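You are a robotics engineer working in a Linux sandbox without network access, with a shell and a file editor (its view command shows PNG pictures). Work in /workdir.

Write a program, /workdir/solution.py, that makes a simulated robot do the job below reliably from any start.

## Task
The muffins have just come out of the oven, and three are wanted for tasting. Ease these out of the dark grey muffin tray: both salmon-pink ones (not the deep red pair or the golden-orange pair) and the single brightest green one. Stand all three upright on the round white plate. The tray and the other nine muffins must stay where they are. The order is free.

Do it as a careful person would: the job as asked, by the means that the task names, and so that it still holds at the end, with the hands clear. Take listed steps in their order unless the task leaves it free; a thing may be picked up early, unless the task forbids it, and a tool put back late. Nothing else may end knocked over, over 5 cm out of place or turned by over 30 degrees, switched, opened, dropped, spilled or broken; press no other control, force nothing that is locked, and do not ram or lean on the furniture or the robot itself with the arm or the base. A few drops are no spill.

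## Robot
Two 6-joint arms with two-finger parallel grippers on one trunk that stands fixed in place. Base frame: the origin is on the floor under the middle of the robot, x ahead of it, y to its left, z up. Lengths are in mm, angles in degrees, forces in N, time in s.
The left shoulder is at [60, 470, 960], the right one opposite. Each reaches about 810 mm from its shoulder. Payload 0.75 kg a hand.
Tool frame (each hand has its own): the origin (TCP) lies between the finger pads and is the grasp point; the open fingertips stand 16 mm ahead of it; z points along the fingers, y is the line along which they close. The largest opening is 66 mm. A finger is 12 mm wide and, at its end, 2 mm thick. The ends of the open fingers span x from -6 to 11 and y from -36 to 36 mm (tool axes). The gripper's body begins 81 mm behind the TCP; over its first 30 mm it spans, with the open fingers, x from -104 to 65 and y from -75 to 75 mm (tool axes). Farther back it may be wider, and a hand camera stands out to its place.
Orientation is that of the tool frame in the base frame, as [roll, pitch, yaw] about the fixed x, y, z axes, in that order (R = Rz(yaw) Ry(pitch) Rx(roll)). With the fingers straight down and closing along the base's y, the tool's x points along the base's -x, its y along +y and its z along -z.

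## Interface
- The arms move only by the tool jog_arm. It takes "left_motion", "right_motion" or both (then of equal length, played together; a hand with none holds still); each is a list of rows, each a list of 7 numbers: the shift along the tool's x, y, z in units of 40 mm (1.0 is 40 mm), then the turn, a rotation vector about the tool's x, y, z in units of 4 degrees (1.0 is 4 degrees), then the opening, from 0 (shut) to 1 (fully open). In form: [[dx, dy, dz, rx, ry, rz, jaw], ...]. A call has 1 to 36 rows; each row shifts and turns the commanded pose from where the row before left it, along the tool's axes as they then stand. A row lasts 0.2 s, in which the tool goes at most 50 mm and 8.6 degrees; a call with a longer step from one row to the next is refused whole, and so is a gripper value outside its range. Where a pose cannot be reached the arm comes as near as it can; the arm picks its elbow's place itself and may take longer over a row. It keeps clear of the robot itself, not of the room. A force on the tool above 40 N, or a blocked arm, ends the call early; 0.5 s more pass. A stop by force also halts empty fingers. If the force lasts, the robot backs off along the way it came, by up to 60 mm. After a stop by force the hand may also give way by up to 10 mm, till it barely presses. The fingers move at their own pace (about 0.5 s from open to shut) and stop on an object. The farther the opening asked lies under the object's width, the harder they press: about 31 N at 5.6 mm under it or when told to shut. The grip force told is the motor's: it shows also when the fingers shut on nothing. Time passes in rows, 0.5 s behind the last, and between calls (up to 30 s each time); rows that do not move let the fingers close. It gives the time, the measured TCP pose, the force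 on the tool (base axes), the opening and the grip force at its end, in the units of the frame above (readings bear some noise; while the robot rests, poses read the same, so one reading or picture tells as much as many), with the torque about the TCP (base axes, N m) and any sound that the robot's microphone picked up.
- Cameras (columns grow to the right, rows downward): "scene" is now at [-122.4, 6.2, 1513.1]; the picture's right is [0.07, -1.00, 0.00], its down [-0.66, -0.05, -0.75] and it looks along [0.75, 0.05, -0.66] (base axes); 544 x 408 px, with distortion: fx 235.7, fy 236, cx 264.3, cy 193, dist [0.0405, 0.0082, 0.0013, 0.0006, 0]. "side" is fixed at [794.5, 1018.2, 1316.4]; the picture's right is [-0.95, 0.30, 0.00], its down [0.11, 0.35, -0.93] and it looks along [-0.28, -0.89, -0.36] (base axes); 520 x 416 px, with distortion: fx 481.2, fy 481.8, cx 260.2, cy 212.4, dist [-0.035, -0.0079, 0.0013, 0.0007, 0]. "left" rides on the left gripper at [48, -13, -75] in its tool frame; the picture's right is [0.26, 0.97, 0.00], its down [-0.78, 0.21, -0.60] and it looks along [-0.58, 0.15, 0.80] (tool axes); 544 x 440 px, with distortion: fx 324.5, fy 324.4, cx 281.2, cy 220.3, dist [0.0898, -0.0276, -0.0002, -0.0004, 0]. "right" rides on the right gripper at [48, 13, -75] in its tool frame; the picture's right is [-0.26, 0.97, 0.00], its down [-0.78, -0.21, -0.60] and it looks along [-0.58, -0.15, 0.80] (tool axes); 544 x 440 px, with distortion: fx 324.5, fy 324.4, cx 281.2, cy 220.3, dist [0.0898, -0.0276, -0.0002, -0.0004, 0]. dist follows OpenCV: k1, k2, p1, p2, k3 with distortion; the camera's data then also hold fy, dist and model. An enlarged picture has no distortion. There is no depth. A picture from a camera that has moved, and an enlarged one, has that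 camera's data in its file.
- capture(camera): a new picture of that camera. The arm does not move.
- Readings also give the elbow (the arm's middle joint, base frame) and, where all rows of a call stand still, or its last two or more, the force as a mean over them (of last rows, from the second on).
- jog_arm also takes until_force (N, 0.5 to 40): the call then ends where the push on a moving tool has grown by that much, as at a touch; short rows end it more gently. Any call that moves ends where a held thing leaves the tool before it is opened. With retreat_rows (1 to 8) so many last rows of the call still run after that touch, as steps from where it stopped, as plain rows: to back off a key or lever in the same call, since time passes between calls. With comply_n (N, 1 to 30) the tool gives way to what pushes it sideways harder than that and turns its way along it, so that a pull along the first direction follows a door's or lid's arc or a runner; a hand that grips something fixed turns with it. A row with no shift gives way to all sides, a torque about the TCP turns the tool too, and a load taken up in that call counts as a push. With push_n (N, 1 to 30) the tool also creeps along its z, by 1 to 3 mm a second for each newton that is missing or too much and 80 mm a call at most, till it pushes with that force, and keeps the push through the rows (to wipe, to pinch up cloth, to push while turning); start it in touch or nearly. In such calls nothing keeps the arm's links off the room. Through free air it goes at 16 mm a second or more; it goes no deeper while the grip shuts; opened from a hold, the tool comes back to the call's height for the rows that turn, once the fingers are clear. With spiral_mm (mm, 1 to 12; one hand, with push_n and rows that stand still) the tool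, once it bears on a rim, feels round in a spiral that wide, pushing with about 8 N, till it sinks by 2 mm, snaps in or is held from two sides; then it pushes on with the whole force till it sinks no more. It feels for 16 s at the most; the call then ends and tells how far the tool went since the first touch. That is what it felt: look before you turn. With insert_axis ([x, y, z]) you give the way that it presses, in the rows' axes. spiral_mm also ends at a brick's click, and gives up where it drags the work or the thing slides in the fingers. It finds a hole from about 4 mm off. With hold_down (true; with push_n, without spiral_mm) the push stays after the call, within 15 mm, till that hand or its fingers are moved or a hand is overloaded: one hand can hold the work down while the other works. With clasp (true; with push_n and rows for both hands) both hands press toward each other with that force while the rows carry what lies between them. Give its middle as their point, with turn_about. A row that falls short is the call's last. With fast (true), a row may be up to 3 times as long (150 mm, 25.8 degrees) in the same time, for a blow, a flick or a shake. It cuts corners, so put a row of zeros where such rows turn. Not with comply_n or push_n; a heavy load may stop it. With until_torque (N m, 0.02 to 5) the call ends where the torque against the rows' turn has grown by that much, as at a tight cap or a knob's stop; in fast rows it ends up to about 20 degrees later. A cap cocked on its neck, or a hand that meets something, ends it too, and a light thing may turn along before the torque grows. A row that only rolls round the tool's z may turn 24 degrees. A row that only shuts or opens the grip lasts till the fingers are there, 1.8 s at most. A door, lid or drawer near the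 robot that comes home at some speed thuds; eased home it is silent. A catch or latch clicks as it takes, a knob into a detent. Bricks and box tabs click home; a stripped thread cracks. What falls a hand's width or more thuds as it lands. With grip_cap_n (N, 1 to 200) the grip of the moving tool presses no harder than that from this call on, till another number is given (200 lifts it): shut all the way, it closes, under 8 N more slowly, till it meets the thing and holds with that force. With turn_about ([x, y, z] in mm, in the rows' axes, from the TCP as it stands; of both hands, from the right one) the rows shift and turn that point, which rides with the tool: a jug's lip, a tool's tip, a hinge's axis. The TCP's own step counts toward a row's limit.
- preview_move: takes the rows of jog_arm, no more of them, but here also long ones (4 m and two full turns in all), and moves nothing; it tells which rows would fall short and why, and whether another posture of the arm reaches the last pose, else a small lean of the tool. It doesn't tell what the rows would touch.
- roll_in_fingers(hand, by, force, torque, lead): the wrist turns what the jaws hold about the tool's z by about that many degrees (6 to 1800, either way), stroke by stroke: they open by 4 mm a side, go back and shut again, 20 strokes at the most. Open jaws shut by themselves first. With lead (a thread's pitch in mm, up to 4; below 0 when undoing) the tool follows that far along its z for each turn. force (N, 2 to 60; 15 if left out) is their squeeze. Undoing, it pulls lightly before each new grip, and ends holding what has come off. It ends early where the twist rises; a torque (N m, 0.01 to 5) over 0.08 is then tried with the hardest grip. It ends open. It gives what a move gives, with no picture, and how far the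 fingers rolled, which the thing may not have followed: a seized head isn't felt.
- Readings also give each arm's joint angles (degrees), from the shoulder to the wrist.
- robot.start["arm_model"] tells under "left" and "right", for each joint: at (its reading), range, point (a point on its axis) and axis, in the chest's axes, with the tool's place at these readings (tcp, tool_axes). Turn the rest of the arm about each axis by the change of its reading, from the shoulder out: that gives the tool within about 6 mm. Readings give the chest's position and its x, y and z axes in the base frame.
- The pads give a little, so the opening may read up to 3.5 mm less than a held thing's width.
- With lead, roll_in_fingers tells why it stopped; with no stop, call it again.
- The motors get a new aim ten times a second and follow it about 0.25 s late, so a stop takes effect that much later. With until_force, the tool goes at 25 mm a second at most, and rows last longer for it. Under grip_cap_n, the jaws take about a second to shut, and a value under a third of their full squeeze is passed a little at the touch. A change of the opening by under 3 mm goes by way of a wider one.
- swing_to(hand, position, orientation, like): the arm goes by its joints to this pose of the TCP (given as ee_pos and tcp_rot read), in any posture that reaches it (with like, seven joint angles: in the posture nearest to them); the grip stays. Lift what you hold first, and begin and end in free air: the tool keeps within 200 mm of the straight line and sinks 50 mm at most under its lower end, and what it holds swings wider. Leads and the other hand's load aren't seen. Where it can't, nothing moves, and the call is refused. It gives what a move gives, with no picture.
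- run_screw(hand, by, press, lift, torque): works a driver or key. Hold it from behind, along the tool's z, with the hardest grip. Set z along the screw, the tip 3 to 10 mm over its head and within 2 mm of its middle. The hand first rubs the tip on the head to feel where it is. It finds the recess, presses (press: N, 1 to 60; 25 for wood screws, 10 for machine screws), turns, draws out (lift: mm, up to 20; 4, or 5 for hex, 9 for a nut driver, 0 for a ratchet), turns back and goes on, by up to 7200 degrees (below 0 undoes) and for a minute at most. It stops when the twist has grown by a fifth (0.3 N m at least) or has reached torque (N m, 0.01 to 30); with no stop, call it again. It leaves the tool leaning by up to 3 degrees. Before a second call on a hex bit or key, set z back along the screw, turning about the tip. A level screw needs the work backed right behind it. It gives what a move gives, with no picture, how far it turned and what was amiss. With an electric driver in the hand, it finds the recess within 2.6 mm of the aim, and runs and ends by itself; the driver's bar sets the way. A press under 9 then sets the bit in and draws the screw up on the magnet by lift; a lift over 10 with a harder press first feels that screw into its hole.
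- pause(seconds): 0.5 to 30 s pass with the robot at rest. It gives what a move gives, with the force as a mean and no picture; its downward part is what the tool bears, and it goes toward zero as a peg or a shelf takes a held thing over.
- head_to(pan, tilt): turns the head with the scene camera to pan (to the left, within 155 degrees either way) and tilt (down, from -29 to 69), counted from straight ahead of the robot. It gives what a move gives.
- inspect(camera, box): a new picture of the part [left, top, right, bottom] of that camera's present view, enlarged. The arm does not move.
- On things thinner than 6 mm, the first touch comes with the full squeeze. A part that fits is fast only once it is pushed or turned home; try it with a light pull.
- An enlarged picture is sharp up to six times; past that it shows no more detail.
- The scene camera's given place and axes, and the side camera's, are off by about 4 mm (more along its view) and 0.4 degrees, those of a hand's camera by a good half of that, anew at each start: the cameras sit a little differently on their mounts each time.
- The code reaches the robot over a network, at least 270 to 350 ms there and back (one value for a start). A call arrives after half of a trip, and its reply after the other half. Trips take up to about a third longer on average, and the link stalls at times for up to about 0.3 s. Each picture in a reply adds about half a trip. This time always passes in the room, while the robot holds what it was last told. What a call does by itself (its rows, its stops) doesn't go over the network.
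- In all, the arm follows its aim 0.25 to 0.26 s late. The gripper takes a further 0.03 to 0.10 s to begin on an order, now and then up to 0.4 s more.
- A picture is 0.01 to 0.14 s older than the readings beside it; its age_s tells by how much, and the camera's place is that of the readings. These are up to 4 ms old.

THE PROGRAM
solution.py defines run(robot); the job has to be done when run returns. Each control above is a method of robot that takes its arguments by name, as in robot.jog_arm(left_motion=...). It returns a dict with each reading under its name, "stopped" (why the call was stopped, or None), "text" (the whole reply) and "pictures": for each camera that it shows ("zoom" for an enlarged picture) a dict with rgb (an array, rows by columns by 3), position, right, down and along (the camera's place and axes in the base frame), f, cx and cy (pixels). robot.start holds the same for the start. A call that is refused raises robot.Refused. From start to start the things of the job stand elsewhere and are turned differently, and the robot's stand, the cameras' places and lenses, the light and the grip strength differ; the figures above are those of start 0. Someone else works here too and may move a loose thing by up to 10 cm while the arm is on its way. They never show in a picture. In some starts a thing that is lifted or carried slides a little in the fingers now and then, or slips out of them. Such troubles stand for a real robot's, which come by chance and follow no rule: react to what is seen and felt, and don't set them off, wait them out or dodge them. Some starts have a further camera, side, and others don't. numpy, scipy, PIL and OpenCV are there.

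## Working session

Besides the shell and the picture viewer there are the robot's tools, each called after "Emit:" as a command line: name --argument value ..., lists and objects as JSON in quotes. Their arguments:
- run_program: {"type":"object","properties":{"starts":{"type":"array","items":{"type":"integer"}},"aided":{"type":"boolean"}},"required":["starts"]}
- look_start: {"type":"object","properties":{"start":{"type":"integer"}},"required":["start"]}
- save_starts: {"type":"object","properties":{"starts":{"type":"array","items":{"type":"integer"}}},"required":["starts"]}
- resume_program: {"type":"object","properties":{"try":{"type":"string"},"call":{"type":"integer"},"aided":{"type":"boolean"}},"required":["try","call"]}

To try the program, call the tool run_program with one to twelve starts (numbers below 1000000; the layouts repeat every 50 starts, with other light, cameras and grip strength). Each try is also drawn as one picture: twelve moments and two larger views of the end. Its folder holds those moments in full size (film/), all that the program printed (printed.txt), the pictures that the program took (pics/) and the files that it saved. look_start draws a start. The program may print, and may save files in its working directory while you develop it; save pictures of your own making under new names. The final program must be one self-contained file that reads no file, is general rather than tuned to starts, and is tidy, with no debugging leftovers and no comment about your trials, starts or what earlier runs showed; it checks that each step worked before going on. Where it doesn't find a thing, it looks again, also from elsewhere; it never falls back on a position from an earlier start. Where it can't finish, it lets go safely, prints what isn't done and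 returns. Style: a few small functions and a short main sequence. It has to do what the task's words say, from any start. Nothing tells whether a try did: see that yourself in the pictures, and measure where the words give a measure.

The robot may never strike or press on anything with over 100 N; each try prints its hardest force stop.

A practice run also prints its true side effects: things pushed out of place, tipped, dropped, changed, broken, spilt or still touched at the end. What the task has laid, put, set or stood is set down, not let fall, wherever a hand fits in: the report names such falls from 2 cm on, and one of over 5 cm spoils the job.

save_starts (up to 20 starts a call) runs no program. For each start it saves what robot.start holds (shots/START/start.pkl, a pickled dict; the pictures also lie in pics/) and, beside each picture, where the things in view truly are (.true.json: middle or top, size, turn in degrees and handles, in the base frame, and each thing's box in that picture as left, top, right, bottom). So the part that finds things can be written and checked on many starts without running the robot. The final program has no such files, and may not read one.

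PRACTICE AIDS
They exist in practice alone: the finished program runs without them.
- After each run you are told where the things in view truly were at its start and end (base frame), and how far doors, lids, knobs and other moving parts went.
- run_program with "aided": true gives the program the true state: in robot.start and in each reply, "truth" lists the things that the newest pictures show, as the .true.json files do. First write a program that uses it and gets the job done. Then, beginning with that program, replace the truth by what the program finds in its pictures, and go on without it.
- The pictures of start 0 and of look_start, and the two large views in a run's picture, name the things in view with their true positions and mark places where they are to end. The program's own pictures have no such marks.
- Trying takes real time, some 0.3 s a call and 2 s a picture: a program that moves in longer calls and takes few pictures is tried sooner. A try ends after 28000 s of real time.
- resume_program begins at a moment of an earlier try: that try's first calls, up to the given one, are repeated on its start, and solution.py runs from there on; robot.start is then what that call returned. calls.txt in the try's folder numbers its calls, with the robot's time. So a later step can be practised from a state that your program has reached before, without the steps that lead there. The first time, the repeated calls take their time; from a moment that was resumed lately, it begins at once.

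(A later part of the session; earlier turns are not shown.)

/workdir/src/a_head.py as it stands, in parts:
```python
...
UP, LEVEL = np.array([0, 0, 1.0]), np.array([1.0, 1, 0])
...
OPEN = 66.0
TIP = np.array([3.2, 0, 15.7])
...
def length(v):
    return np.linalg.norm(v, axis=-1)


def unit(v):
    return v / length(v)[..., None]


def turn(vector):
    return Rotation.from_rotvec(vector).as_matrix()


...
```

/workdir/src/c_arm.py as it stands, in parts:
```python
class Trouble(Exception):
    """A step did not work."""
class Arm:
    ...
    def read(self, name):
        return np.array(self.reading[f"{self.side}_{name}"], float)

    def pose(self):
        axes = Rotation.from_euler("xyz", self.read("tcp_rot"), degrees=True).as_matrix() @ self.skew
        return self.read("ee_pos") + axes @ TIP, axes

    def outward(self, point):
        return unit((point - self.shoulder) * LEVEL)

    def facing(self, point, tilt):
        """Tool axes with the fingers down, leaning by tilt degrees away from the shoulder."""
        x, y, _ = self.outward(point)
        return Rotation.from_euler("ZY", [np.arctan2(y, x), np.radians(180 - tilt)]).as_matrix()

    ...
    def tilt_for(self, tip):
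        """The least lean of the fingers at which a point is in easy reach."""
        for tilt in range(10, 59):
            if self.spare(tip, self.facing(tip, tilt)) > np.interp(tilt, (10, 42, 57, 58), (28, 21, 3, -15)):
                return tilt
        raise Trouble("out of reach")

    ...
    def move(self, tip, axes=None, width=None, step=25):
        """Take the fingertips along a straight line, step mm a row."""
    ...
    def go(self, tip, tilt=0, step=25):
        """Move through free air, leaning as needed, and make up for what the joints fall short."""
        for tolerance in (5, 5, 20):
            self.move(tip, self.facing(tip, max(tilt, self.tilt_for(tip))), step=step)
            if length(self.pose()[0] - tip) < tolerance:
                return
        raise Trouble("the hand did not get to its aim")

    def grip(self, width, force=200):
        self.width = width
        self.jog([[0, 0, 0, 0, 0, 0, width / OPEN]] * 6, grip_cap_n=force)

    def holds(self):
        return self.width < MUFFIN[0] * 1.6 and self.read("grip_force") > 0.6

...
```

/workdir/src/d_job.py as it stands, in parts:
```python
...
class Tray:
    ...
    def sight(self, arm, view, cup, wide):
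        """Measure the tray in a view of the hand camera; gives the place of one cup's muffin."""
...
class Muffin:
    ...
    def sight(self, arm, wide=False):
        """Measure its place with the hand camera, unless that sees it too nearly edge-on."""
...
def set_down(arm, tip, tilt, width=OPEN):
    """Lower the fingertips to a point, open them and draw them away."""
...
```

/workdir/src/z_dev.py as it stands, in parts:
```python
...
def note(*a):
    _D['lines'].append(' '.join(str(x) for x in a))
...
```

```bash
cd /workdir && cat dev/final.sh && cat dev/b.sh && wc -l src/* && cat src/a_head.py src/b_vis.py
```

```text
#!/bin/bash
cd /workdir; cat src/[a-d]_*.py | grep -vE '^\s*(note\(|e0 = )' | python3 -c "import sys; print(sys.stdin.read().rstrip())" > solution.py; python3 -c "import solution"; wc solution.py; awk 'length>120{print FILENAME": "FNR" long"}' solution.py
#!/bin/bash
(cat src/[a-d]_*.py $2 src/z_dev.py; echo; echo "NDROP = ${1:-0}") > solution.py; python3 -c "import solution"
   70 src/a_head.py
  129 src/b_vis.py
  155 src/c_arm.py
  303 src/d_job.py
   60 src/z_dev.py
  717 total
"""Ease both salmon-pink muffins and the brightest green one out of the tray onto the plate.

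The head camera finds the tray and the plate and tells the muffins apart. The hand camera then
measures where they lie from the fingers, since the joint readings are a few degrees off.
Lengths are in mm. A muffin's place is the middle of its widest ring, the plate's that of its rim.
"""
import itertools

import cv2
import numpy as np
from scipy import ndimage
from scipy.spatial.distance import pdist
from scipy.spatial.transform import Rotation

UP, LEVEL = np.array([0, 0, 1.0]), np.array([1.0, 1, 0])

# The hand, in tool axes: the point between the fingertips and the outline of an open finger.
OPEN = 66.0
TIP = np.array([3.2, 0, 15.7])
FINGER_END = np.array([(7.9, 35.5, 15.7), (7.9, 32.9, 15.7), (-1.6, 32.9, 15.7), (-1.6, 35.5, 15.7)])
FINGER_ROOT = np.array([(14.4, 46.1, -13), (14.4, 35.3, -13), (-11.2, 35.3, -13), (-11.2, 46.1, -13)])
JOINTS = [0, 1, 3, 4, 5, 6]
ARM_LENGTH, HAND_LENGTH = 603, 200

# The things: radius and height of the domed top, and how far the foot lies under it.
WORKTOP = 940
MUFFIN, MUFFIN_FOOT = (30.0, 11.0), 23
PLATE, PLATE_DEPTH = (100.0, 1.0), 14
CUPS = 83.5 * np.array([(row - 1, column - 1.5, 0) for row in range(3) for column in range(4)])

# The wanted muffins, with the hue of their tops and its spread in degrees.
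WANTED = [("a pink muffin", (21, 9)), ("a pink muffin", (21, 9)), ("the green muffin", (97, 38))]
TRIES = 4


def length(v):
    return np.linalg.norm(v, axis=-1)


def unit(v):
    return v / length(v)[..., None]


def turn(vector):
    return Rotation.from_rotvec(vector).as_matrix()


def turn_between(a, b):
    return Rotation.from_matrix(b @ a.T).as_rotvec()


def ring(count):
    angles = np.arange(count) * 2 * np.pi / count
    return np.c_[np.cos(angles), np.sin(angles), np.zeros(count)]


def square(span, cell):
    steps = np.arange(-span, span + 1, cell)
    return np.stack(np.meshgrid(steps, steps, [0], indexing="ij"), -1)[:, :, 0]


def sample(image, pixels):
    return ndimage.map_coordinates(image, [pixels[..., 1], pixels[..., 0]], order=1, mode="nearest")


def hue(rgb):
    red, green, blue = np.moveaxis(rgb, -1, 0)
    return np.degrees(np.arctan2(np.sqrt(3) * (green - blue), 2 * red - green - blue))


def paint(image, pixels, value, margin=1):
    """Fill the hull of the pixels, in place."""
    hull = cv2.convexHull(np.clip(pixels, -5000, 5000).round().astype(np.int32))
    return cv2.polylines(cv2.fillConvexPoly(image, hull, value), [hull], True, value, margin)


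class View:
    """A picture with its camera."""

    def __init__(self, picture):
        self.eye = np.array(picture["position"], float)
        self.axes = Rotation.from_matrix(np.c_[picture["right"], picture["down"], picture["along"]]).as_matrix()
        self.focal = np.array([picture["f"], picture.get("fy", picture["f"])])
        self.middle, self.dist = np.array([picture["cx"], picture["cy"]]), picture.get("dist", (0, 0))
        self.rgb = cv2.GaussianBlur(picture["rgb"].astype(np.float32), (0, 0), 0.8)
        self.cake = np.maximum(self.rgb[..., :2].max(2) - 0.6 * self.rgb[..., 2], 0)
        self.white = self.rgb.min(2)
        self.hidden = np.pad(np.zeros_like(self.white[2:-2, 2:-2]), 2, constant_values=1)

    def lens(self, local):
        flat = local[..., :2] / np.maximum(local[..., 2:], 1)
        r2 = np.minimum((flat ** 2).sum(-1, keepdims=True), 2.5)
        return flat * (1 + self.dist[0] * r2 + self.dist[1] * r2 ** 2) * self.focal + self.middle

    def pixels(self, points):
        return self.lens((points - self.eye) @ self.axes)

    def colours(self, centres):
        """The colour of each muffin's top, without its highlights; nan where it is hidden."""
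        pixels = self.pixels(centres[:, None] + np.vstack([8 * ring(12) + 10 * UP, 17 * ring(24) + 8 * UP]))
        rgb = np.stack([sample(self.rgb[..., k], pixels) for k in range(3)], -1)
        seen = sample(self.hidden, pixels) == 0
        return np.array([np.percentile(c[s], 30, 0) if s.mean() > 0.5 else [np.nan] * 3 for c, s in zip(rgb, seen)])

    def likeness(self, hues, others=()):
        """A shade that is bright where the picture is rich in these hues, except on the other muffins."""
        saturation = np.ptp(self.rgb, axis=2) / (self.rgb.max(2) + 30)
        shade = 550 * saturation / (1 + ((hue(self.rgb) - hues[0]) / hues[1]) ** 4)
        for centre in others:
            paint(shade, self.pixels(centre + outline(self.eye - centre, *MUFFIN, 24)), 0)
        return shade


def search(view, shade, centres, radius, span, present=(0,), yaws=(0,), cell=4):
    """Shift and turn a level pattern of bright discs to where it matches best; gives the centres there."""
    grid = centres.mean(0) + square(span, cell)
    pixels = view.pixels(grid)
    flat = np.where(sample(view.hidden, pixels) > 0, np.nan, np.log(sample(shade, pixels) + 10))

    def beside(image, offset):
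        return np.roll(image, -np.round(offset[:2] / cell).astype(int), (0, 1))

    edges = [beside(flat, (radius - 11) * way) - beside(flat, (radius + 11) * way) for way in ring(24)]
    discs, found = np.nan_to_num(np.clip(edges, -0.5, 0.5) * 2 - 0.4).mean(0), []
    for yaw in yaws:
        offsets = (centres - centres.mean(0)) @ turn(np.radians(yaw) * UP).T
        score = np.mean([beside(discs, offset) for offset in offsets[list(present)]], 0)
        found.append((score.max(), grid.reshape(-1, 3)[score.argmax()] + offsets))
    return max(found, key=lambda item: item[0])


def outline(eye, radius, height, count):
    """Points on the silhouette of a dome that stands at the origin."""
    stretch = np.array([1, 1, radius / height])
    sight, part = unit(eye * stretch), radius / np.linalg.norm(eye * stretch)
    across = unit(np.cross(sight, UP))
    points = part * sight + np.sqrt(1 - part ** 2) * ring(count) @ [across, np.cross(sight, across), sight]
    points[:, 2] = np.maximum(points[:, 2], 0)
    return radius * unit(points) / stretch


def align(view, shade, centres, shape, pivot, stray, leans=(0,), yaws=(0,)):
    """Slide the camera, and swing it about the pivot, to where the domes near that stand out best."""
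    rims = np.array([outline(view.eye - centre, *shape, int(shape[0] / 2)) for centre in centres])
    probes = np.array([centres[:, None] + rims + gap * unit(rims) for gap in (-4, 4)]).reshape(2, 1, -1, 3)
    weights, found = 1 / (1 + ((probes[0] - pivot) ** 2).sum(-1) / 70 ** 2), []
    for swing in turn(np.radians(list(itertools.product(leans, leans, yaws)))):
        eyes, axes = pivot + swing @ (view.eye - pivot) + square(stray, 4).reshape(-1, 1, 3), swing @ view.axes
        pixels = view.lens((probes - eyes) @ axes)
        inner, outer = np.log(sample(shade, pixels) + 10)
        seen = weights * (sample(view.hidden, pixels).max(0) == 0)
        score = (np.clip(inner - outer, -1, 1) * seen).sum(1) / (seen.sum(1) + 0.2 * weights.sum())
        found.append((score.max(), eyes[score.argmax(), 0], axes))
    _, view.eye, view.axes = max(found, key=lambda item: item[0])


def edge_misses(view, shade, points, reach):
    """How far the picture's edges lie outside an outline, how that changes with each point, and which count."""
    pixels = view.pixels(points)
    along = unit(np.roll(pixels, -1, 0) - np.roll(pixels, 1, 0))
    out = np.c_[-along[:, 1], along[:, 0]][:, None]
    scale = view.focal[0] / np.linalg.norm(points.mean(0) - view.eye)
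    offsets = np.linspace(-1, 1, 41) * max(reach * scale, 3)
    probes = pixels[:, None] + offsets[:, None] * out
    fall = sample(shade, probes - 1.5 * out) - sample(shade, probes + 1.5 * out)
    seen = sample(view.hidden, probes).max(1) == 0
    clear = seen & (fall.max(1) > 6) & (fall.argmax(1) % 40 > 0)
    slope = ((view.pixels(points[:, None] + 0.01 * np.eye(3)) - pixels[:, None]) * out).sum(-1) / 0.01
    noise = max(0.7, 0.4 * scale)
    return np.where(clear, offsets[fall.argmax(1)] / noise, 1e3)[seen], slope[seen] / noise, seen


def fit(view, shade, centres, shape, slack):
    """Match domes to the picture's edges by moving the camera; slack is its leeway in place and turn.

    Gives each dome's own offset and which of its visible edge points fit."""
    count, eye, axes = len(centres), view.eye, view.axes
    stiffness = 1 / np.r_[slack, np.tile([0.25, 0.25, 0.4 if count > 1 else 0.01], count)] ** 2
    state = np.zeros(6 + 3 * count)
    for reach in (10, 7, 5, 3, 2):
        rows, misses = [], []
        for i, own in enumerate(state[6:].reshape(-1, 3)):
            centre = centres[i] + own * LEVEL
            rim = outline(view.eye - centre, shape[0] + own[2], shape[1], int(1.4 * shape[0]))
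            miss, slope, seen = edge_misses(view, shade, centre + rim, reach)
            row = np.zeros((len(miss), len(state)))
            row[:, :6] = -np.c_[slope, np.cross(centre + rim[seen] - view.eye, slope)]
            row[:, 6 + 3 * i:9 + 3 * i] = np.c_[slope[:, :2], (slope * rim[seen] * LEVEL).sum(1) / shape[0]]
            rows.append(row)
            misses.append(miss)
        a, b, change = np.vstack(rows), np.concatenate(misses), 0 * state
        for tolerance in (8, 4, 2, 1.5, 1.5, 1.5):
            weighted = a.T / (1 + ((a @ change - b) / tolerance) ** 2)
            change = np.linalg.solve(weighted @ a + np.diag(stiffness), weighted @ b - stiffness * state)
        state += change
        view.eye, view.axes = eye + state[:3], turn(state[3:6]) @ axes
    return state[6:].reshape(-1, 3), [abs(miss) < 2 for miss in misses]
```

```bash
cd /workdir && cat src/c_arm.py src/d_job.py
```

```text
class Trouble(Exception):
    """A step did not work."""


class Arm:
    """One arm, moved by its fingertips, with its camera."""

    def __init__(self, robot, side):
        self.robot, self.side, self.reading = robot, side, robot.start
        self.model = robot.start["arm_model"][side]
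        self.shoulder = np.add(robot.start["chest position"], self.model["point"][1])
        self.skew = np.eye(3)  # how the hand is truly turned from its reading
        self.lead = np.zeros(6)  # how far each joint's command lies ahead of the joint
        self.width = OPEN
        view, (tip, axes) = View(robot.start["pictures"][side]), self.pose()
        self.camera, self.camera_axes = TIP + (view.eye - tip) @ axes, axes.T @ view.axes

    def read(self, name):
        return np.array(self.reading[f"{self.side}_{name}"], float)

    def pose(self):
        axes = Rotation.from_euler("xyz", self.read("tcp_rot"), degrees=True).as_matrix() @ self.skew
        return self.read("ee_pos") + axes @ TIP, axes

    def outward(self, point):
        return unit((point - self.shoulder) * LEVEL)

    def facing(self, point, tilt):
        """Tool axes with the fingers down, leaning by tilt degrees away from the shoulder."""
        x, y, _ = self.outward(point)
        return Rotation.from_euler("ZY", [np.arctan2(y, x), np.radians(180 - tilt)]).as_matrix()

    def spare(self, tip, axes):
        """How much farther the arm could stretch at this pose."""
        return ARM_LENGTH - length(tip - axes @ (TIP + HAND_LENGTH * self.skew[2]) - self.shoulder)

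    def tilt_for(self, tip):
        """The least lean of the fingers at which a point is in easy reach."""
        for tilt in range(10, 59):
            if self.spare(tip, self.facing(tip, tilt)) > np.interp(tilt, (10, 42, 57, 58), (28, 21, 3, -15)):
                return tilt
        raise Trouble("out of reach")

    def forward(self, angles):
        """TCP, tool axes and Jacobian at these joint angles."""
        rot, shift, axes, points = np.eye(3), np.array(self.reading["chest position"], float), [], []
        for j, angle in zip(JOINTS, angles):
            axes.append(rot @ self.model["axis"][j])
            points.append(rot @ self.model["point"][j] + shift)
            step = turn(axes[-1] * np.radians(angle - self.model["at"][j]))
            rot, shift = step @ rot, step @ (shift - points[-1]) + points[-1]
        tool = rot @ Rotation.from_matrix(np.transpose(self.model["tool_axes"])).as_matrix()
        tcp = rot @ self.model["tcp"] + shift
        return tcp, tool, np.hstack([np.cross(axes, tcp - points), 200 * np.array(axes)]).T

    def inverse(self, tcp, tool, angles):
        for _ in range(8):
            place, axes, jacobian = self.forward(angles)
            miss = np.r_[tcp - place, 200 * turn_between(axes, tool)]
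            angles = angles + np.degrees(np.linalg.solve(jacobian.T @ jacobian + 25 * np.eye(6), jacobian.T @ miss))
        return angles

    def play(self, tcp):
        """By how many degrees, either way, a command must lead each joint to overcome its friction."""
        reach = np.linalg.norm((tcp - self.shoulder) * LEVEL)
        return -np.array([0.18, 0.0042 * reach, 0.5, 0.05, 0.6, 0.15]), np.array([0.18, 0, 0.45, 0.05, 0, 0.15])

    def jog(self, rows, **options):
        """Play rows; gives why they were cut short, if they were."""
        for first in range(0, len(rows), 36):
            self.reading = self.robot.jog_arm(**{f"{self.side}_motion": rows[first:first + 36]}, **options)
            if self.reading["stopped"]:
                self.lead = np.zeros(6)
                return self.reading["stopped"]

    def move(self, tip, axes=None, width=None, step=25):
        """Take the fingertips along a straight line, step mm a row."""
        here, now = self.pose()
        axes = now if axes is None else axes
        self.width = self.width if width is None else width
        tip = tip + min(self.spare(tip, axes), 0) * self.outward(tip)
        angles = self.read("joint angles")[JOINTS]
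        tcp, tool, _ = self.forward(angles)
        shift, swing = tip - here - (axes - now) @ TIP, turn_between(now, axes)
        count = int(max(np.linalg.norm(shift) / step, np.linalg.norm(swing) / 0.1)) + 1
        aim, rows = self.forward(angles + self.lead), []
        for part in np.linspace(0, 1, count + 1)[1:]:
            ahead = self.inverse(tcp + part * shift, turn(part * swing) @ tool, angles)
            self.lead = np.clip(self.lead + 12 * (ahead - angles), *self.play(tcp + part * shift))
            angles, last, aim = ahead, aim, self.forward(ahead + self.lead)
            row = np.r_[(aim[0] - last[0]) @ last[1] / 40, np.degrees(turn_between(last[1], aim[1]) @ last[1]) / 4]
            split = int(max(np.linalg.norm(row[:3]) / 1.2, np.linalg.norm(row[3:]) / 2.1)) + 1
            rows += [[*(row / split).tolist(), self.width / OPEN]] * split
        if stopped := self.jog(rows + [[0, 0, 0, 0, 0, 0, self.width / OPEN]] * 2):
            # With the arm nearly straight, the joints' friction alone can read as too much force.
            friction = self.spare(*self.pose()) < 40 and length(self.pose()[0] - tip) < length(here - tip) - 1
            if not friction and "left the tool" not in stopped:
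                raise Trouble(f"the arm {stopped}")
            return self.move(tip, axes, step=step)
        self.lead = np.clip(angles + self.lead - self.read("joint angles")[JOINTS], *self.play(self.read("ee_pos")))

    def go(self, tip, tilt=0, step=25):
        """Move through free air, leaning as needed, and make up for what the joints fall short."""
        for tolerance in (5, 5, 20):
            self.move(tip, self.facing(tip, max(tilt, self.tilt_for(tip))), step=step)
            if length(self.pose()[0] - tip) < tolerance:
                return
        raise Trouble("the hand did not get to its aim")

    def grip(self, width, force=200):
        self.width = width
        self.jog([[0, 0, 0, 0, 0, 0, width / OPEN]] * 6, grip_cap_n=force)

    def holds(self):
        return self.width < MUFFIN[0] * 1.6 and self.read("grip_force") > 0.6

    def park(self):
        """Fold the arm and swing it aside, out of the head camera's way."""
        self.go(self.shoulder + 260 * self.outward(self.pose()[0]) + 190 * UP)
        self.go(self.shoulder + [260, 0, 190])
        self.go(self.shoulder + [130, np.copysign(225, self.shoulder[1]), 190])

    def look(self):
        view = View(self.robot.capture(camera=self.side)["pictures"][self.side])
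        tip, axes = self.pose()
        view.eye, view.axes = tip + axes @ (self.camera - TIP), axes @ self.camera_axes
        finger = np.linspace(FINGER_END, FINGER_END + 2.7 * (FINGER_ROOT - FINGER_END), 4).reshape(-1, 3)
        finger[:, 1] -= (OPEN - self.read("width")) / 2
        for side in (-1, 1):
            paint(view.hidden, view.lens((finger * [1, side, 1] - self.camera) @ self.camera_axes), 1, 6)
        return view

    def calibrate(self):
        """Find where the camera sits on the hand, from the open fingers' edges against a bright ground."""
        view, points, outs = self.look(), [], []
        for side, ends in itertools.product((-1, 1), ((FINGER_ROOT[0], FINGER_END[0]), FINGER_END[1:3],
                                                      (FINGER_END[2], FINGER_ROOT[2]))):
            points.append(np.linspace(*ends, 16)[2:-2] * [1, side, 1])
            along = unit(np.gradient(view.lens((points[-1] - self.camera) @ self.camera_axes), axis=0))
            outs.append(side * np.c_[-along[:, 1], along[:, 0]])
        points, outs, grey = np.vstack(points), np.vstack(outs), view.rgb.mean(2) + 10
        for span, gap in ((8, 2.5), (1.2, 1)):
            shifts = np.array(list(itertools.product(np.linspace(-span, span, 21), repeat=3))) * [1, 1, 1.6]
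            places = self.camera + shifts @ self.camera_axes.T
            pixels = view.lens((points - places[:, None]) @ self.camera_axes)
            near, far = ([sample(grey, pixels + way * outs) for way in (reach, -reach)] for reach in (gap, 5))
            self.camera = places[np.clip((near[0] - near[1]) / (far[0] + far[1]), -0.6, 0.6).mean(1).argmax()]

    def adopt(self, view):
        """Take over a fitted view's turn; gives the shift of the things that its place implies."""
        self.skew = turn(turn_between(self.camera_axes, self.skew @ self.pose()[1].T @ view.axes))
        tip, axes = self.pose()
        return tip + axes @ (self.camera - TIP) - view.eye


def head_views(robot):
    for pan, tilt in ((20, 38), (45, 38), (-10, 45), (-40, 38), (20, 55)):
        robot.head_to(pan=pan, tilt=tilt)
        yield View(robot.capture(camera="scene")["pictures"]["scene"])


def close_up(robot, view, centre):
    pixels = view.pixels(centre + 220 * ring(16))
    box = np.clip([pixels.min(0), pixels.max(0)], 0, view.white.shape[::-1])
    return View(robot.inspect(camera="scene", box=box.ravel().astype(int).tolist())["pictures"]["zoom"])


def find_from_head(robot, name, shade, pattern, shape, present=(0,), yaws=(0,), rise=20):
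    """Look round for a pattern of domes; gives their centres and colours."""
    for view in head_views(robot):
        score, centres = search(view, getattr(view, shade), pattern, shape[0], 1100, present, yaws)
        note('head score', round(score, 2))
        if score > 0.15:
            view = close_up(robot, view, centres.mean(0))
            eye, axes, slack = view.eye, view.axes, [20, 20, rise, 1e-4, 1e-4, 0.1]
            _, good = fit(view, getattr(view, shade), centres[list(present)], shape, slack)
            note('head good', round(np.concatenate(good).mean(), 2))
            if np.concatenate(good).mean() > 0.45:
                return (centres - view.eye) @ view.axes @ axes.T + eye, view.colours(centres)
    raise Trouble(f"the {name} is not to be seen")


def find_top(view, shade, place, stray, rise):
    """Move the camera so that a muffin's top shows at place; gives the share of its outline that fits."""
    align(view, 100 + shade, place[None], MUFFIN, place, stray)
    _, (good,) = fit(view, shade, place[None], MUFFIN, [10, 10, rise, 1e-4, 1e-4, 1e-4])
    pixels = view.pixels(place + 0.7 * outline(view.eye - place, *MUFFIN, 24))
    filled = (sample(shade, pixels) > 100) | (sample(view.hidden, pixels) > 0)
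    note('top good', good.sum(), len(good), 'filled', filled.mean().round(2), np.percentile(sample(shade, pixels), [10, 50]))
    return good.mean() if good.sum() > 5 and filled.mean() > 0.75 else 0


class Tray:
    """The twelve cups, and which of them are still full."""

    def __init__(self, robot):
        self.robot, self.full, self.cups = robot, set(range(len(CUPS))), CUPS + [600, 0, WORKTOP]
        self.colours = self.find(range(-90, 90, 3))

    def find(self, yaws=range(-45, 45, 3)):
        self.cups, colours = find_from_head(self.robot, "tray", "cake", self.cups, MUFFIN, self.full, yaws)
        return colours

    def assign(self, muffins, plate):
        """Give the muffins their cups: the pair that follows the deep red one in hue, and the greenest."""
        pinks = sorted(np.argsort(hue(self.colours))[2:4], key=lambda cup: length(self.cups[cup] - plate.place))
        green = np.argmax(self.colours[:, 1] - self.colours[:, ::2].max(1))
        for muffin, cup in zip(muffins, [*pinks, green]):
            muffin.tray, muffin.cup = self, cup

    def corner(self, plate):
        return self.cups[length(self.cups - plate.place).argmin()]

    def matches(self, view):
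        """Whether the cups show the colours that the head camera saw in them, but for a common cast."""
        casts = (unit(view.colours(self.cups)) - unit(self.colours))[list(self.full)]
        casts = casts[np.isfinite(casts[:, 0])]
        note('casts', len(casts), (100 * length(casts - np.median(casts, 0))).mean().round(1))
        return len(casts) < 2 or length(casts - np.median(casts, 0)).mean() < 0.07

    def sight(self, arm, view, cup, wide):
        """Measure the tray in a view of the hand camera; gives the place of one cup's muffin."""
        full, angles = [cup, *(self.full - {cup})], (-4, 0, 4) if wide else (0,)
        slack = [20, 20, 20, 0.1, 0.1, 0.1] if wide else [5, 5, 3, 0.02, 0.02, 0.02]
        e0 = view.eye; _D['log'][-1].update(ref=self.colours, cups=self.cups, order=full, wide=wide)
        align(view, view.cake, self.cups[full], MUFFIN, self.cups[cup], 40 if wide else 20, angles, angles)
        own, good = fit(view, view.cake, self.cups[full], MUFFIN, slack)
        note('tray', self.cups[cup], own[0], 'good', good[0].sum(), round(np.concatenate(good).mean(), 2), 'shift', view.eye - e0)
        if np.concatenate(good).mean() < (0.5 if wide else 0.3) or good[0].sum() < 10 or not self.matches(view):
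            raise Trouble("the hand camera does not find it in its cup")
        self.cups = self.cups + arm.adopt(view)
        return self.cups[cup] + own[0] * LEVEL


class Muffin:
    """A wanted muffin: in its cup at first, later wherever it was put or fell."""

    def __init__(self, name, hues):
        self.name, self.hues, self.tries, self.served = name, hues, 0, False
        self.tray = self.cup = self.place = None

    def in_cup(self):
        return self.cup in self.tray.full

    def sight(self, arm, wide=False):
        """Measure its place with the hand camera, unless that sees it too nearly edge-on."""
        view = arm.look()
        if view.eye[2] < self.place[2] + 34:
            return self.place
        if self.in_cup():
            self.place = self.tray.sight(arm, view, self.cup, wide)
        elif find_top(view, view.likeness(self.hues), self.place, *((48, 30) if wide else (20, 3))):
            self.place = self.place + arm.adopt(view)
        else:
            raise Trouble("the hand camera does not find its top")
        note('muffin', self.place, 'off', (arm.pose()[0] - self.place) @ arm.facing(self.place, 0) * [-1, 1, -1])
        return self.place

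    def visit(self, arm, tilt=0):
        """Bring the hand camera over it, from elsewhere at each try, and measure its place."""
        if self.in_cup():
            self.place = self.tray.cups[self.cup]
        back = 60 + 0.8 * arm.tilt_for(self.place) + (0, -15, 15, -30)[self.tries]
        arm.go(self.place - back * arm.outward(self.place) + 100 * UP, tilt)
        return self.sight(arm, wide=True)

    def find(self, plate):
        """Look for it by its colour along the way from its cup to the plate."""
        tray, home = self.tray, self.tray.cups[self.cup]
        others = [*tray.cups[list(tray.full - {self.cup})], *(plate.seen + offset for offset in plate.taken)]
        way = np.vstack([point + 130 * ring(12) for point in (home, tray.corner(plate), plate.seen)])
        middle = plate.seen + (home - plate.seen) / 2 * LEVEL
        for view in head_views(tray.robot):
            shade = view.likeness(self.hues, others) * paint(np.zeros_like(view.hidden), view.pixels(way), 1)
            score, (self.place,) = search(view, 100 + shade, middle[None], MUFFIN[0], 600)
            note('find', round(score, 2), self.place, length(unit(self.place - view.eye) - unit(home - view.eye)).round(3))
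            if score > 0.25:
                at_home = length(unit(self.place - view.eye) - unit(home - view.eye)) < 0.012
                tray.full = tray.full | {self.cup} if at_home and self.tries % 2 else tray.full - {self.cup}
                return
        raise Trouble("its top is not to be seen")


class Plate:
    """The plate, as the head camera sees it and as the hand finds it, and the spots taken on it."""

    def __init__(self, robot):
        self.robot, self.taken, self.measured = robot, [], False
        self.seen = self.place = self.find(np.array([600, 0, WORKTOP + 20.0]), rise=20)

    def find(self, guess, rise):
        return find_from_head(self.robot, "plate", "white", guess[None], PLATE, rise=rise)[0][0]

    def hover(self, arm, offset, tilt=0):
        """Take the hand to an offset from the plate, following it if it has been moved."""
        for _ in range(TRIES):
            arm.go(self.place + offset, tilt)
            shift = self.find(self.seen, rise=0.01) - self.seen
            self.seen, self.place = self.seen + shift, self.place + shift
            note('plate moved' if length(shift) < 4 else 'PLATE MOVED', shift)
            if length(shift) < 4:
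                return
        raise Trouble("the plate does not stay put")

    def sight(self, arm):
        """A view of the hand camera, fitted to the plate's rim."""
        view = arm.look()
        eye, axes = view.eye, view.axes
        for rise in (0, 20, -20):
            view.eye, view.axes = eye + rise * UP, axes
            align(view, view.white, self.place[None], PLATE, self.place, 60)
            _, (good,) = fit(view, view.white, self.place[None], PLATE, [20, 20, 20, 0.02, 0.02, 0.001])
            note('plate good', good.sum(), len(good), view.eye - eye)
            if good.sum() > 35 and good.mean() > 0.8:
                return view
        raise Trouble("the hand camera does not find the plate")

    def measure(self, arm):
        """Calibrate the hand camera against the white plate, and measure the plate with it."""
        self.hover(arm, 65 * UP - 80 * arm.outward(self.place), arm.tilt_for(self.place))
        arm.calibrate()
        self.place, self.measured = self.place + arm.adopt(self.sight(arm)), True
        note('plate', self.place)

    def check(self, arm, muffins):
        """Look which muffins stand upright on the plate, in spots that leave room for the rest."""
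        self.hover(arm, 140 * (UP - arm.outward(self.place)))
        view, height = self.sight(arm), (MUFFIN_FOOT - PLATE_DEPTH) * UP
        eye, self.taken = view.eye, []
        for muffin in (muffin for muffin in muffins if not muffin.in_cup()):
            shade = view.likeness(muffin.hues, [self.place + offset for offset in self.taken])
            upright = find_top(view, shade, self.place + height, 64, 0.01) > 0.25
            offset, view.eye = eye - view.eye, eye
            muffin.served = upright and (18 if len(self.taken) < 2 else 0) < length(offset) < 58
            note('on plate', muffin.name, muffin.served, offset @ arm.facing(self.place, 0) * [-1, 1, -1])
            if muffin.served:
                self.taken.append(offset + height)

    def free_spot(self, arm):
        """Of the spots that leave the most room between three muffins, the one farthest from the arm."""
        choices = itertools.combinations(42 * ring(18) @ arm.facing(self.place, 0).T, 3 - len(self.taken))
        spots = max(choices, key=lambda new: pdist([*self.taken, *new]).min().round())
        return max(spots, key=lambda spot: spot @ (arm.outward(self.place) - 0.3 * unit(arm.shoulder * LEVEL)))


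def pick(arm, muffin, tilt):
    """Slide the fingertips down between the muffin and its cup, squeeze gently and lift; gives the lean used."""
    place = muffin.visit(arm, tilt)
    out, sunk = arm.outward(place), place[2] < muffin.tray.cups[0, 2] + 12
    tilt, widths = max(tilt, arm.tilt_for(place + 5 * out)), (60, 56.5, 53) if sunk else (OPEN, 60, 55)
    note('PICK', muffin.cup, 'tilt', tilt)
    axes, steep = arm.facing(place, tilt), np.interp(tilt, (15, 40), (0, 1))
    if tilt > 50:  # the hand's camera now hangs as low as the fingertips: swing it toward the nearest cup
        camera = axes @ (arm.camera - TIP)
        cup = min(muffin.tray.cups - place, key=lambda cup: length(cup - camera))
        axes = turn(0.55 * np.cross(unit(camera), unit(cup)) * UP) @ axes
    for height in (55, 28, 16):
        arm.move(place + height * UP - 0.6 * (height - 5) * out, axes, widths[0], step=10)
        place = muffin.sight(arm)
    for width in widths:  # narrower each time that a fingertip lands on the cup's rim
        arm.move(place + 10 * UP - 3 * out, axes, width, step=5)
        place = muffin.sight(arm)
        arm.move(place - 3 * UP + (6 * steep - 1) * out, axes, step=3)
        note('   depth', (arm.pose()[0] - place) @ arm.facing(place, 0) * [-1, 1, -1])
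        if arm.pose()[0][2] < place[2] + 3.5 + 2.5 * steep:
            break
    depth = np.interp(tilt, (30, 55), (11, 16))
    arm.move(place - depth * UP + 8 * steep * out, axes, width - 5, step=3)
    note('   depth', (arm.pose()[0] - place) @ arm.facing(place, 0) * [-1, 1, -1])
    arm.grip(35, force=3)
    note('   hold', (arm.pose()[0] - place) @ arm.facing(place, 0) * [-1, 1, -1])
    tip, axes = arm.pose()
    arm.move(tip + (25 + 1.5 * depth) * UP, turn(0.07 * steep * np.cross(out, UP)) @ axes, step=6)
    arm.go(place + 48 * UP - 10 * out, tilt, step=10)
    if not arm.holds():
        raise Trouble("it did not come up with the fingers")
    muffin.tray.full.discard(muffin.cup)
    return tilt


def set_down(arm, tip, tilt, width=OPEN):
    """Lower the fingertips to a point, open them and draw them away."""
    away, tilt = UP - arm.outward(tip) / 3, max(tilt, arm.tilt_for(tip))
    note('PLACE tilt', tilt)
    if not arm.holds():
        raise Trouble("it slipped out of the fingers")
    arm.go(tip + 15 * away, tilt, step=10)
    arm.move(tip, arm.facing(tip, tilt), step=4)
    arm.grip(width)
    arm.go(tip + 45 * away, tilt, step=8)


def serve(arm, muffin, plate):
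    """Take one muffin to the plate, by way of the tray's nearest corner if it sits in its cup."""
    if not plate.measured:
        muffin.visit(arm)  # the cups show how the hand is truly turned
        plate.measure(arm)
    spot, corners = plate.free_spot(arm), [muffin.tray.corner(plate)] if muffin.in_cup() else []
    for corner in corners:
        arm.go(corner - 70 * arm.outward(corner) + 110 * UP)
    tilt = pick(arm, muffin, min(arm.tilt_for(plate.place + spot) - 20, 27))
    for corner in corners:
        arm.go(corner - 10 * arm.outward(corner) + 52 * UP, tilt)
    plate.hover(arm, spot + 45 * UP - 20 * arm.outward(plate.place), tilt)
    set_down(arm, plate.place + spot + 3 * UP, tilt)


def let_go(arm, muffin):
    """Put a muffin that is still held back where it came from, and take the hand away."""
    tip = arm.pose()[0]
    arm.move(tip + 30 * UP - 20 * arm.outward(tip), step=10)
    if arm.holds():
        arm.go(muffin.place + 55 * UP)
        set_down(arm, muffin.place, 0, 58)
    arm.grip(OPEN)
    arm.park()


def attempt(arm, muffin, plate, muffins):
    """One try at serving a muffin. After a failed one, everything is looked for anew."""
    if muffin.tries:
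        plate.check(arm, muffins)
        if muffin.served:
            return
        arm.park()
        muffin.tray.find()
        muffin.find(plate)
    serve(arm, muffin, plate)
    plate.check(arm, muffins)


def serve_all(arm, plate, muffins):
    while muffin := next((muffin for muffin in muffins if not muffin.served and muffin.tries < TRIES), None):
        try:
            attempt(arm, muffin, plate, muffins)
        except (Trouble, arm.robot.Refused) as trouble:
            print(f"Trouble with {muffin.name}: {trouble}.")
            note('TROUBLE', trouble)
            let_go(arm, muffin)
        muffin.tries += 1


def run(robot):
    arms, muffins = [Arm(robot, side) for side in ("right", "left")], [Muffin(*kind) for kind in WANTED]
    try:
        for arm in arms:
            arm.park()
        tray, plate = Tray(robot), Plate(robot)
        tray.assign(muffins, plate)
        arm = min(arms, key=lambda arm: length(arm.shoulder - tray.cups.mean(0)))
        serve_all(arm, plate, muffins)
        arm.park()
        note(plate.find(plate.seen, 1))
    except (Trouble, robot.Refused) as trouble:
        print(f"Stopped: {trouble}.")
    for muffin in muffins:
        if not muffin.served:
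            print(f"Not done: {muffin.name} does not stand upright on the plate.")
```

```bash
cd /workdir && cat src/z_dev.py; cat dev/s.sh dev/n.sh dev/w.py dev/end.py; ls; ls runs* 2>/dev/null | tail -20; cp -r src src_bak_ctx_last
```

```text
# ---- development wrapper
import pickle, traceback
np.set_printoptions(precision=1, suppress=True, linewidth=220, floatmode='fixed', sign=' ', legacy='1.25')
_D = dict(log=[], lines=[], n=0, robot=None, truth={})
def note(*a):
    _D['lines'].append(' '.join(str(x) for x in a))
def side(p, half=50):
    robot = _D['robot']
    if 'side' in robot.start['pictures']:
        u, v = View(robot.start['pictures']['side']).pixels(p)
        try: robot.inspect(camera='side', box=[int(u - half), int(v - .8 * half), int(u + half), int(v + .8 * half)])
        except robot.Refused as e: note('side refused', e)
class _Spy:
    def __init__(s, r): s.r = r; s.start = r.start; s.Refused = r.Refused; s.last = {k: v for k, v in r.start.items() if k != 'pictures'}
    def __getattr__(s, n):
        def call(**k):
            rows = k.get('left_motion', [])
            if _D['drops'] and rows and rows[0][6] < 0.7 and np.linalg.norm(np.array(rows)[:, :3], axis=1).sum() > 7:
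                f = _D['drops'].pop(0); i = int(f * (len(rows) - 2))
                if f >= 0:
                    k['left_motion'] = [[*r[:6], 0.88] if i <= j < i + 3 else r for j, r in enumerate(rows)]; note('DROP', round(f, 2))
            x = getattr(s.r, n)(**k)
            if n == 'jog_arm': _D['jogs'].append((k, s.last, {a: b for a, b in x.items() if a not in ('pictures', 'truth')}))
            if 'left_ee_pos' in x: s.last = {k: v for k, v in x.items() if k != 'pictures'}
            if n in ('capture', 'inspect'):
                _D['log'].append(dict(cam=k['camera'], pic=list(x['pictures'].values())[0], truth=x.get('truth'), reading=s.last))
                t = ''
                for th in x.get('truth') or []:
                    if 0 and th['name'] in ('pink muffin', 'bright green muffin'): t += f" {th['name'][:1]}{th.get('centre')}^{th.get('top_z')}"
                    if 0 and th['name'] == 'plate': t += f" plate{th.get('top')}"
                note(f"  [{len(_D['log']) - 1}] {n} {k['camera']}", t)
            return x
        return call
_move, _grip, _fit, _look = Arm.move, Arm.grip, fit, Arm.look
def _state(a):
    return ('F', a.read('contact_force'), 'w', a.read('width'), 'g', a.read('grip_force'), 'skew', np.degrees(Rotation.from_matrix(a.skew).as_rotvec()), 't', a.reading['time_s'], a.reading['stopped'] or '', *[l for l in a.reading['text'].split('\n') if 'reach' in l or 'sound' in l or 'heard' in l])
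def _m(a, tip, *x, **k):
    try: _move(a, tip, *x, **k)
    finally: note('  move', a.side[0], np.array(tip, float), 'err', a.pose()[0] - tip, *_state(a))
def _g(a, *x, **k):
    _grip(a, *x, **k); note('  grip', a.pose()[0], *_state(a))
def _l(a, *x, **k):
    v = _look(a, *x, **k); _D['log'][-1].update(eye=v.eye, axes=v.axes, hidden=v.hidden > 0, pose=a.pose()); return v
def fit(view, shade, centres, shape, *x, **k):
    r = _fit(view, shade, centres, shape, *x, **k)
    _D['log'][-1].setdefault('fits', []).append(dict(eye=view.eye, axes=view.axes, centres=centres, own=r[0], shape=shape))
    _D['log'][-1].update(fit=dict(eye=view.eye, axes=view.axes, centres=centres, own=r[0], shape=shape, hidden=view.hidden > 0))
    return r
Arm.move, Arm.grip, Arm.look = _m, _g, _l
_run = main if 'main' in globals() else run
def run(robot):
    _D.update(log=[], lines=[], jogs=[], robot=_Spy(robot))
    _D['drops'] = list(np.random.default_rng(int(abs(sum(robot.start['left_ee_pos'])) * 10)).uniform(0, 0.85, NDROP))
    try: _run(_D['robot'])
    except Exception: note(traceback.format_exc()); print(traceback.format_exc()[-400:])
    open('notes.txt', 'w').write('\n'.join(_D['lines']) + '\n')
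    pickle.dump(_D['log'], open('log.pkl', 'wb'))
    pickle.dump(_D['jogs'], open('jogs.pkl', 'wb'))
#!/bin/bash
for d in runs/$1_*; do echo -n "== $d "; grep -E 'PICK|hold |PLACE|TROUBLE|False|^find |Error|DROP|MOVED|left the tool' $d/notes.txt | sed 's/.*left the tool.*/LEFT/; s/  */ /g; s/ muffin//; s/\[ /[/g; s/ tilt//' | tr '\n' ';'; grep 'top good' $d/notes.txt | tail -3 | cut -d' ' -f3,6 | tr '\n' ';'; echo; done
#!/bin/bash
# notes of a run, shortened
sed 's/skew \[[^]]*\]//; s/  */ /g; s/\[ /[/g' runs/$1/notes.txt | grep -v 'capture scene\|inspect side' | cut -c1-170
import pickle,glob,sys
for d in sorted(glob.glob(f'runs/{sys.argv[1]}_*')):
    J=pickle.load(open(d+'/jogs.pkl','rb')); s=''; last=None
    for k,a,b in J:
        if 'left_motion' in k:
            w=k['left_motion'][-1][6]*66
            if w<47:
                if last!=w: s+=f'\n {w:.0f}:'
                s+=f" {b['left_width']:.0f}/{b['left_grip_force']}"+('*' if b['stopped'] else '')
            last=w
    print(d,s)
import pickle,sys,numpy as np
np.set_printoptions(precision=0,suppress=True,linewidth=200)
for d in sys.argv[1:]:
    log=pickle.load(open(f'{d}/log.pkl','rb'))
    T=log[-1]['truth']
    for t in T:
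        if t['name'] in('pink muffin','bright green muffin'):
            c=np.array(t['corners']); print(d,t['name'][:4],t['centre'],t['top_z'],'r',np.linalg.norm((c-t['centre'])[:,:2],axis=1),'z',c[:,2])
dev
pics
runs
shots
solution.py
src
src_v1
start0
022_start3
022_start30
022_start32
022_start33
022_start34
022_start36
022_start37
022_start39
023_start123
023_start173
023_start223
023_start73
024_start123
024_start173
024_start223
024_start73
025_start123
025_start173
025_start223
025_start73
```

```bash
cd /workdir && python3 - <<'EOF'
import re
s=open('src/d_job.py').read()
a=s.index('def pick(arm, muffin, tilt):'); b=s.index('def set_down(')
new='''def grasp_axes(arm, muffin, tilt):
    """Tool axes for a grasp. At a great lean the hand's camera hangs low, so it is swung toward the nearest cup."""
    axes = arm.facing(muffin.place, tilt)
    camera = axes @ (arm.camera - TIP)
    cup = min(muffin.tray.cups - muffin.place, key=lambda cup: length(cup - camera))
    return turn(0.55 * np.cross(unit(camera), unit(cup)) * UP) @ axes if tilt > 50 else axes


def straddle(arm, muffin, axes, lean):
    """Slip the fingertips in on both sides of a muffin, looking again at each step; gives their opening."""
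    out, sunk = arm.outward(muffin.place), muffin.place[2] < muffin.tray.cups[0, 2] + 12
    widths = (60, 56.5, 53) if sunk else (OPEN, 60, 55)
    for height in (55, 28, 16):
        arm.move(muffin.place + height * UP - 0.6 * (height - 5) * out, axes, widths[0], step=10)
        muffin.sight(arm)
    for width in widths:  # narrower each time that a fingertip lands on the cup's rim
        arm.move(muffin.place + 10 * UP - 3 * out, axes, width, step=5)
        muffin.sight(arm)
        arm.move(muffin.place - 3 * UP + (6 * lean - 1) * out, axes, step=3)
        note('   depth', (arm.pose()[0] - muffin.place) @ arm.facing(muffin.place, 0) * [-1, 1, -1])
        if arm.pose()[0][2] < muffin.place[2] + 3.5 + 2.5 * lean:
            break
    return width


def pick(arm, muffin, tilt):
    """Slide the fingertips down between the muffin and its cup, squeeze gently and lift; gives the tilt used."""
    muffin.visit(arm, tilt)
    out = arm.outward(muffin.place)
    tilt = max(tilt, arm.tilt_for(muffin.place + 5 * out))
    note('PICK', muffin.cup, 'tilt', tilt)
    axes = grasp_axes(arm, muffin, tilt)
    lean, depth = np.interp(tilt, (15, 40), (0, 1)), np.interp(tilt, (30, 55), (11, 16))
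    width = straddle(arm, muffin, axes, lean)
    arm.move(muffin.place - depth * UP + 8 * lean * out, axes, width - 5, step=3)
    arm.grip(35, force=3)
    note('   hold', (arm.pose()[0] - muffin.place) @ arm.facing(muffin.place, 0) * [-1, 1, -1])
    tip, axes = arm.pose()
    arm.move(tip + (25 + 1.5 * depth) * UP, turn(0.07 * lean * np.cross(out, UP)) @ axes, step=6)
    arm.go(muffin.place + 48 * UP - 10 * out, tilt, step=10)
    if not arm.holds():
        raise Trouble("it did not come up with the fingers")
    muffin.tray.full.discard(muffin.cup)
    return tilt


'''
s=s[:a]+new+s[b:]
s=s.replace('''        if view.eye[2] < self.place[2] + 34:
            return self.place
''','''        if view.eye[2] < self.place[2] + 34:
            return
''')
s=s.replace(''' * [-1, 1, -1])
        return self.place

    def visit''',''' * [-1, 1, -1])

    def visit''')
s=s.replace("        return self.sight(arm, wide=True)\n","        self.sight(arm, wide=True)\n")
open('src/d_job.py','w').write(s)
c=open('src/c_arm.py').read()
c=c.replace("width / OPEN]] * 6, grip_cap_n=force)","width / OPEN]] * 9, grip_cap_n=force)")
open('src/c_arm.py','w').write(c)
EOF
diff -r src src_bak_ctx_last | head -150; bash dev/b.sh 0
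```

```text
diff -r src/c_arm.py src_bak_ctx_last/c_arm.py
112c112
<         self.jog([[0, 0, 0, 0, 0, 0, width / OPEN]] * 9, grip_cap_n=force)
---
>         self.jog([[0, 0, 0, 0, 0, 0, width / OPEN]] * 6, grip_cap_n=force)
diff -r src/d_job.py src_bak_ctx_last/d_job.py
94c94
<             return
---
>             return self.place
101a102
>         return self.place
109c110
<         self.sight(arm, wide=True)
---
>         return self.sight(arm, wide=True)
190,201c191,201
< def grasp_axes(arm, muffin, tilt):
<     """Tool axes for a grasp. At a great lean the hand's camera hangs low, so it is swung toward the nearest cup."""
<     axes = arm.facing(muffin.place, tilt)
<     camera = axes @ (arm.camera - TIP)
<     cup = min(muffin.tray.cups - muffin.place, key=lambda cup: length(cup - camera))
<     return turn(0.55 * np.cross(unit(camera), unit(cup)) * UP) @ axes if tilt > 50 else axes
< 
< 
< def straddle(arm, muffin, axes, lean):
<     """Slip the fingertips in on both sides of a muffin, looking again at each step; gives their opening."""
<     out, sunk = arm.outward(muffin.place), muffin.place[2] < muffin.tray.cups[0, 2] + 12
<     widths = (60, 56.5, 53) if sunk else (OPEN, 60, 55)
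---
> def pick(arm, muffin, tilt):
>     """Slide the fingertips down between the muffin and its cup, squeeze gently and lift; gives the lean used."""
>     place = muffin.visit(arm, tilt)
>     out, sunk = arm.outward(place), place[2] < muffin.tray.cups[0, 2] + 12
>     tilt, widths = max(tilt, arm.tilt_for(place + 5 * out)), (60, 56.5, 53) if sunk else (OPEN, 60, 55)
>     note('PICK', muffin.cup, 'tilt', tilt)
>     axes, steep = arm.facing(place, tilt), np.interp(tilt, (15, 40), (0, 1))
>     if tilt > 50:  # the hand's camera now hangs as low as the fingertips: swing it toward the nearest cup
>         camera = axes @ (arm.camera - TIP)
>         cup = min(muffin.tray.cups - place, key=lambda cup: length(cup - camera))
>         axes = turn(0.55 * np.cross(unit(camera), unit(cup)) * UP) @ axes
203,204c203,204
<         arm.move(muffin.place + height * UP - 0.6 * (height - 5) * out, axes, widths[0], step=10)
<         muffin.sight(arm)
---
>         arm.move(place + height * UP - 0.6 * (height - 5) * out, axes, widths[0], step=10)
>         place = muffin.sight(arm)
206,210c206,210
<         arm.move(muffin.place + 10 * UP - 3 * out, axes, width, step=5)
<         muffin.sight(arm)
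<         arm.move(muffin.place - 3 * UP + (6 * lean - 1) * out, axes, step=3)
<         note('   depth', (arm.pose()[0] - muffin.place) @ arm.facing(muffin.place, 0) * [-1, 1, -1])
<         if arm.pose()[0][2] < muffin.place[2] + 3.5 + 2.5 * lean:
---
>         arm.move(place + 10 * UP - 3 * out, axes, width, step=5)
>         place = muffin.sight(arm)
>         arm.move(place - 3 * UP + (6 * steep - 1) * out, axes, step=3)
>         note('   depth', (arm.pose()[0] - place) @ arm.facing(place, 0) * [-1, 1, -1])
>         if arm.pose()[0][2] < place[2] + 3.5 + 2.5 * steep:
212,224c212,214
<     return width
< 
< 
< def pick(arm, muffin, tilt):
<     """Slide the fingertips down between the muffin and its cup, squeeze gently and lift; gives the tilt used."""
<     muffin.visit(arm, tilt)
<     out = arm.outward(muffin.place)
<     tilt = max(tilt, arm.tilt_for(muffin.place + 5 * out))
<     note('PICK', muffin.cup, 'tilt', tilt)
<     axes = grasp_axes(arm, muffin, tilt)
<     lean, depth = np.interp(tilt, (15, 40), (0, 1)), np.interp(tilt, (30, 55), (11, 16))
<     width = straddle(arm, muffin, axes, lean)
<     arm.move(muffin.place - depth * UP + 8 * lean * out, axes, width - 5, step=3)
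---
>     depth = np.interp(tilt, (30, 55), (11, 16))
>     arm.move(place - depth * UP + 8 * steep * out, axes, width - 5, step=3)
>     note('   depth', (arm.pose()[0] - place) @ arm.facing(place, 0) * [-1, 1, -1])
226c216
<     note('   hold', (arm.pose()[0] - muffin.place) @ arm.facing(muffin.place, 0) * [-1, 1, -1])
---
>     note('   hold', (arm.pose()[0] - place) @ arm.facing(place, 0) * [-1, 1, -1])
228,229c218,219
<     arm.move(tip + (25 + 1.5 * depth) * UP, turn(0.07 * lean * np.cross(out, UP)) @ axes, step=6)
<     arm.go(muffin.place + 48 * UP - 10 * out, tilt, step=10)
---
>     arm.move(tip + (25 + 1.5 * depth) * UP, turn(0.07 * steep * np.cross(out, UP)) @ axes, step=6)
>     arm.go(place + 48 * UP - 10 * out, tilt, step=10)
```

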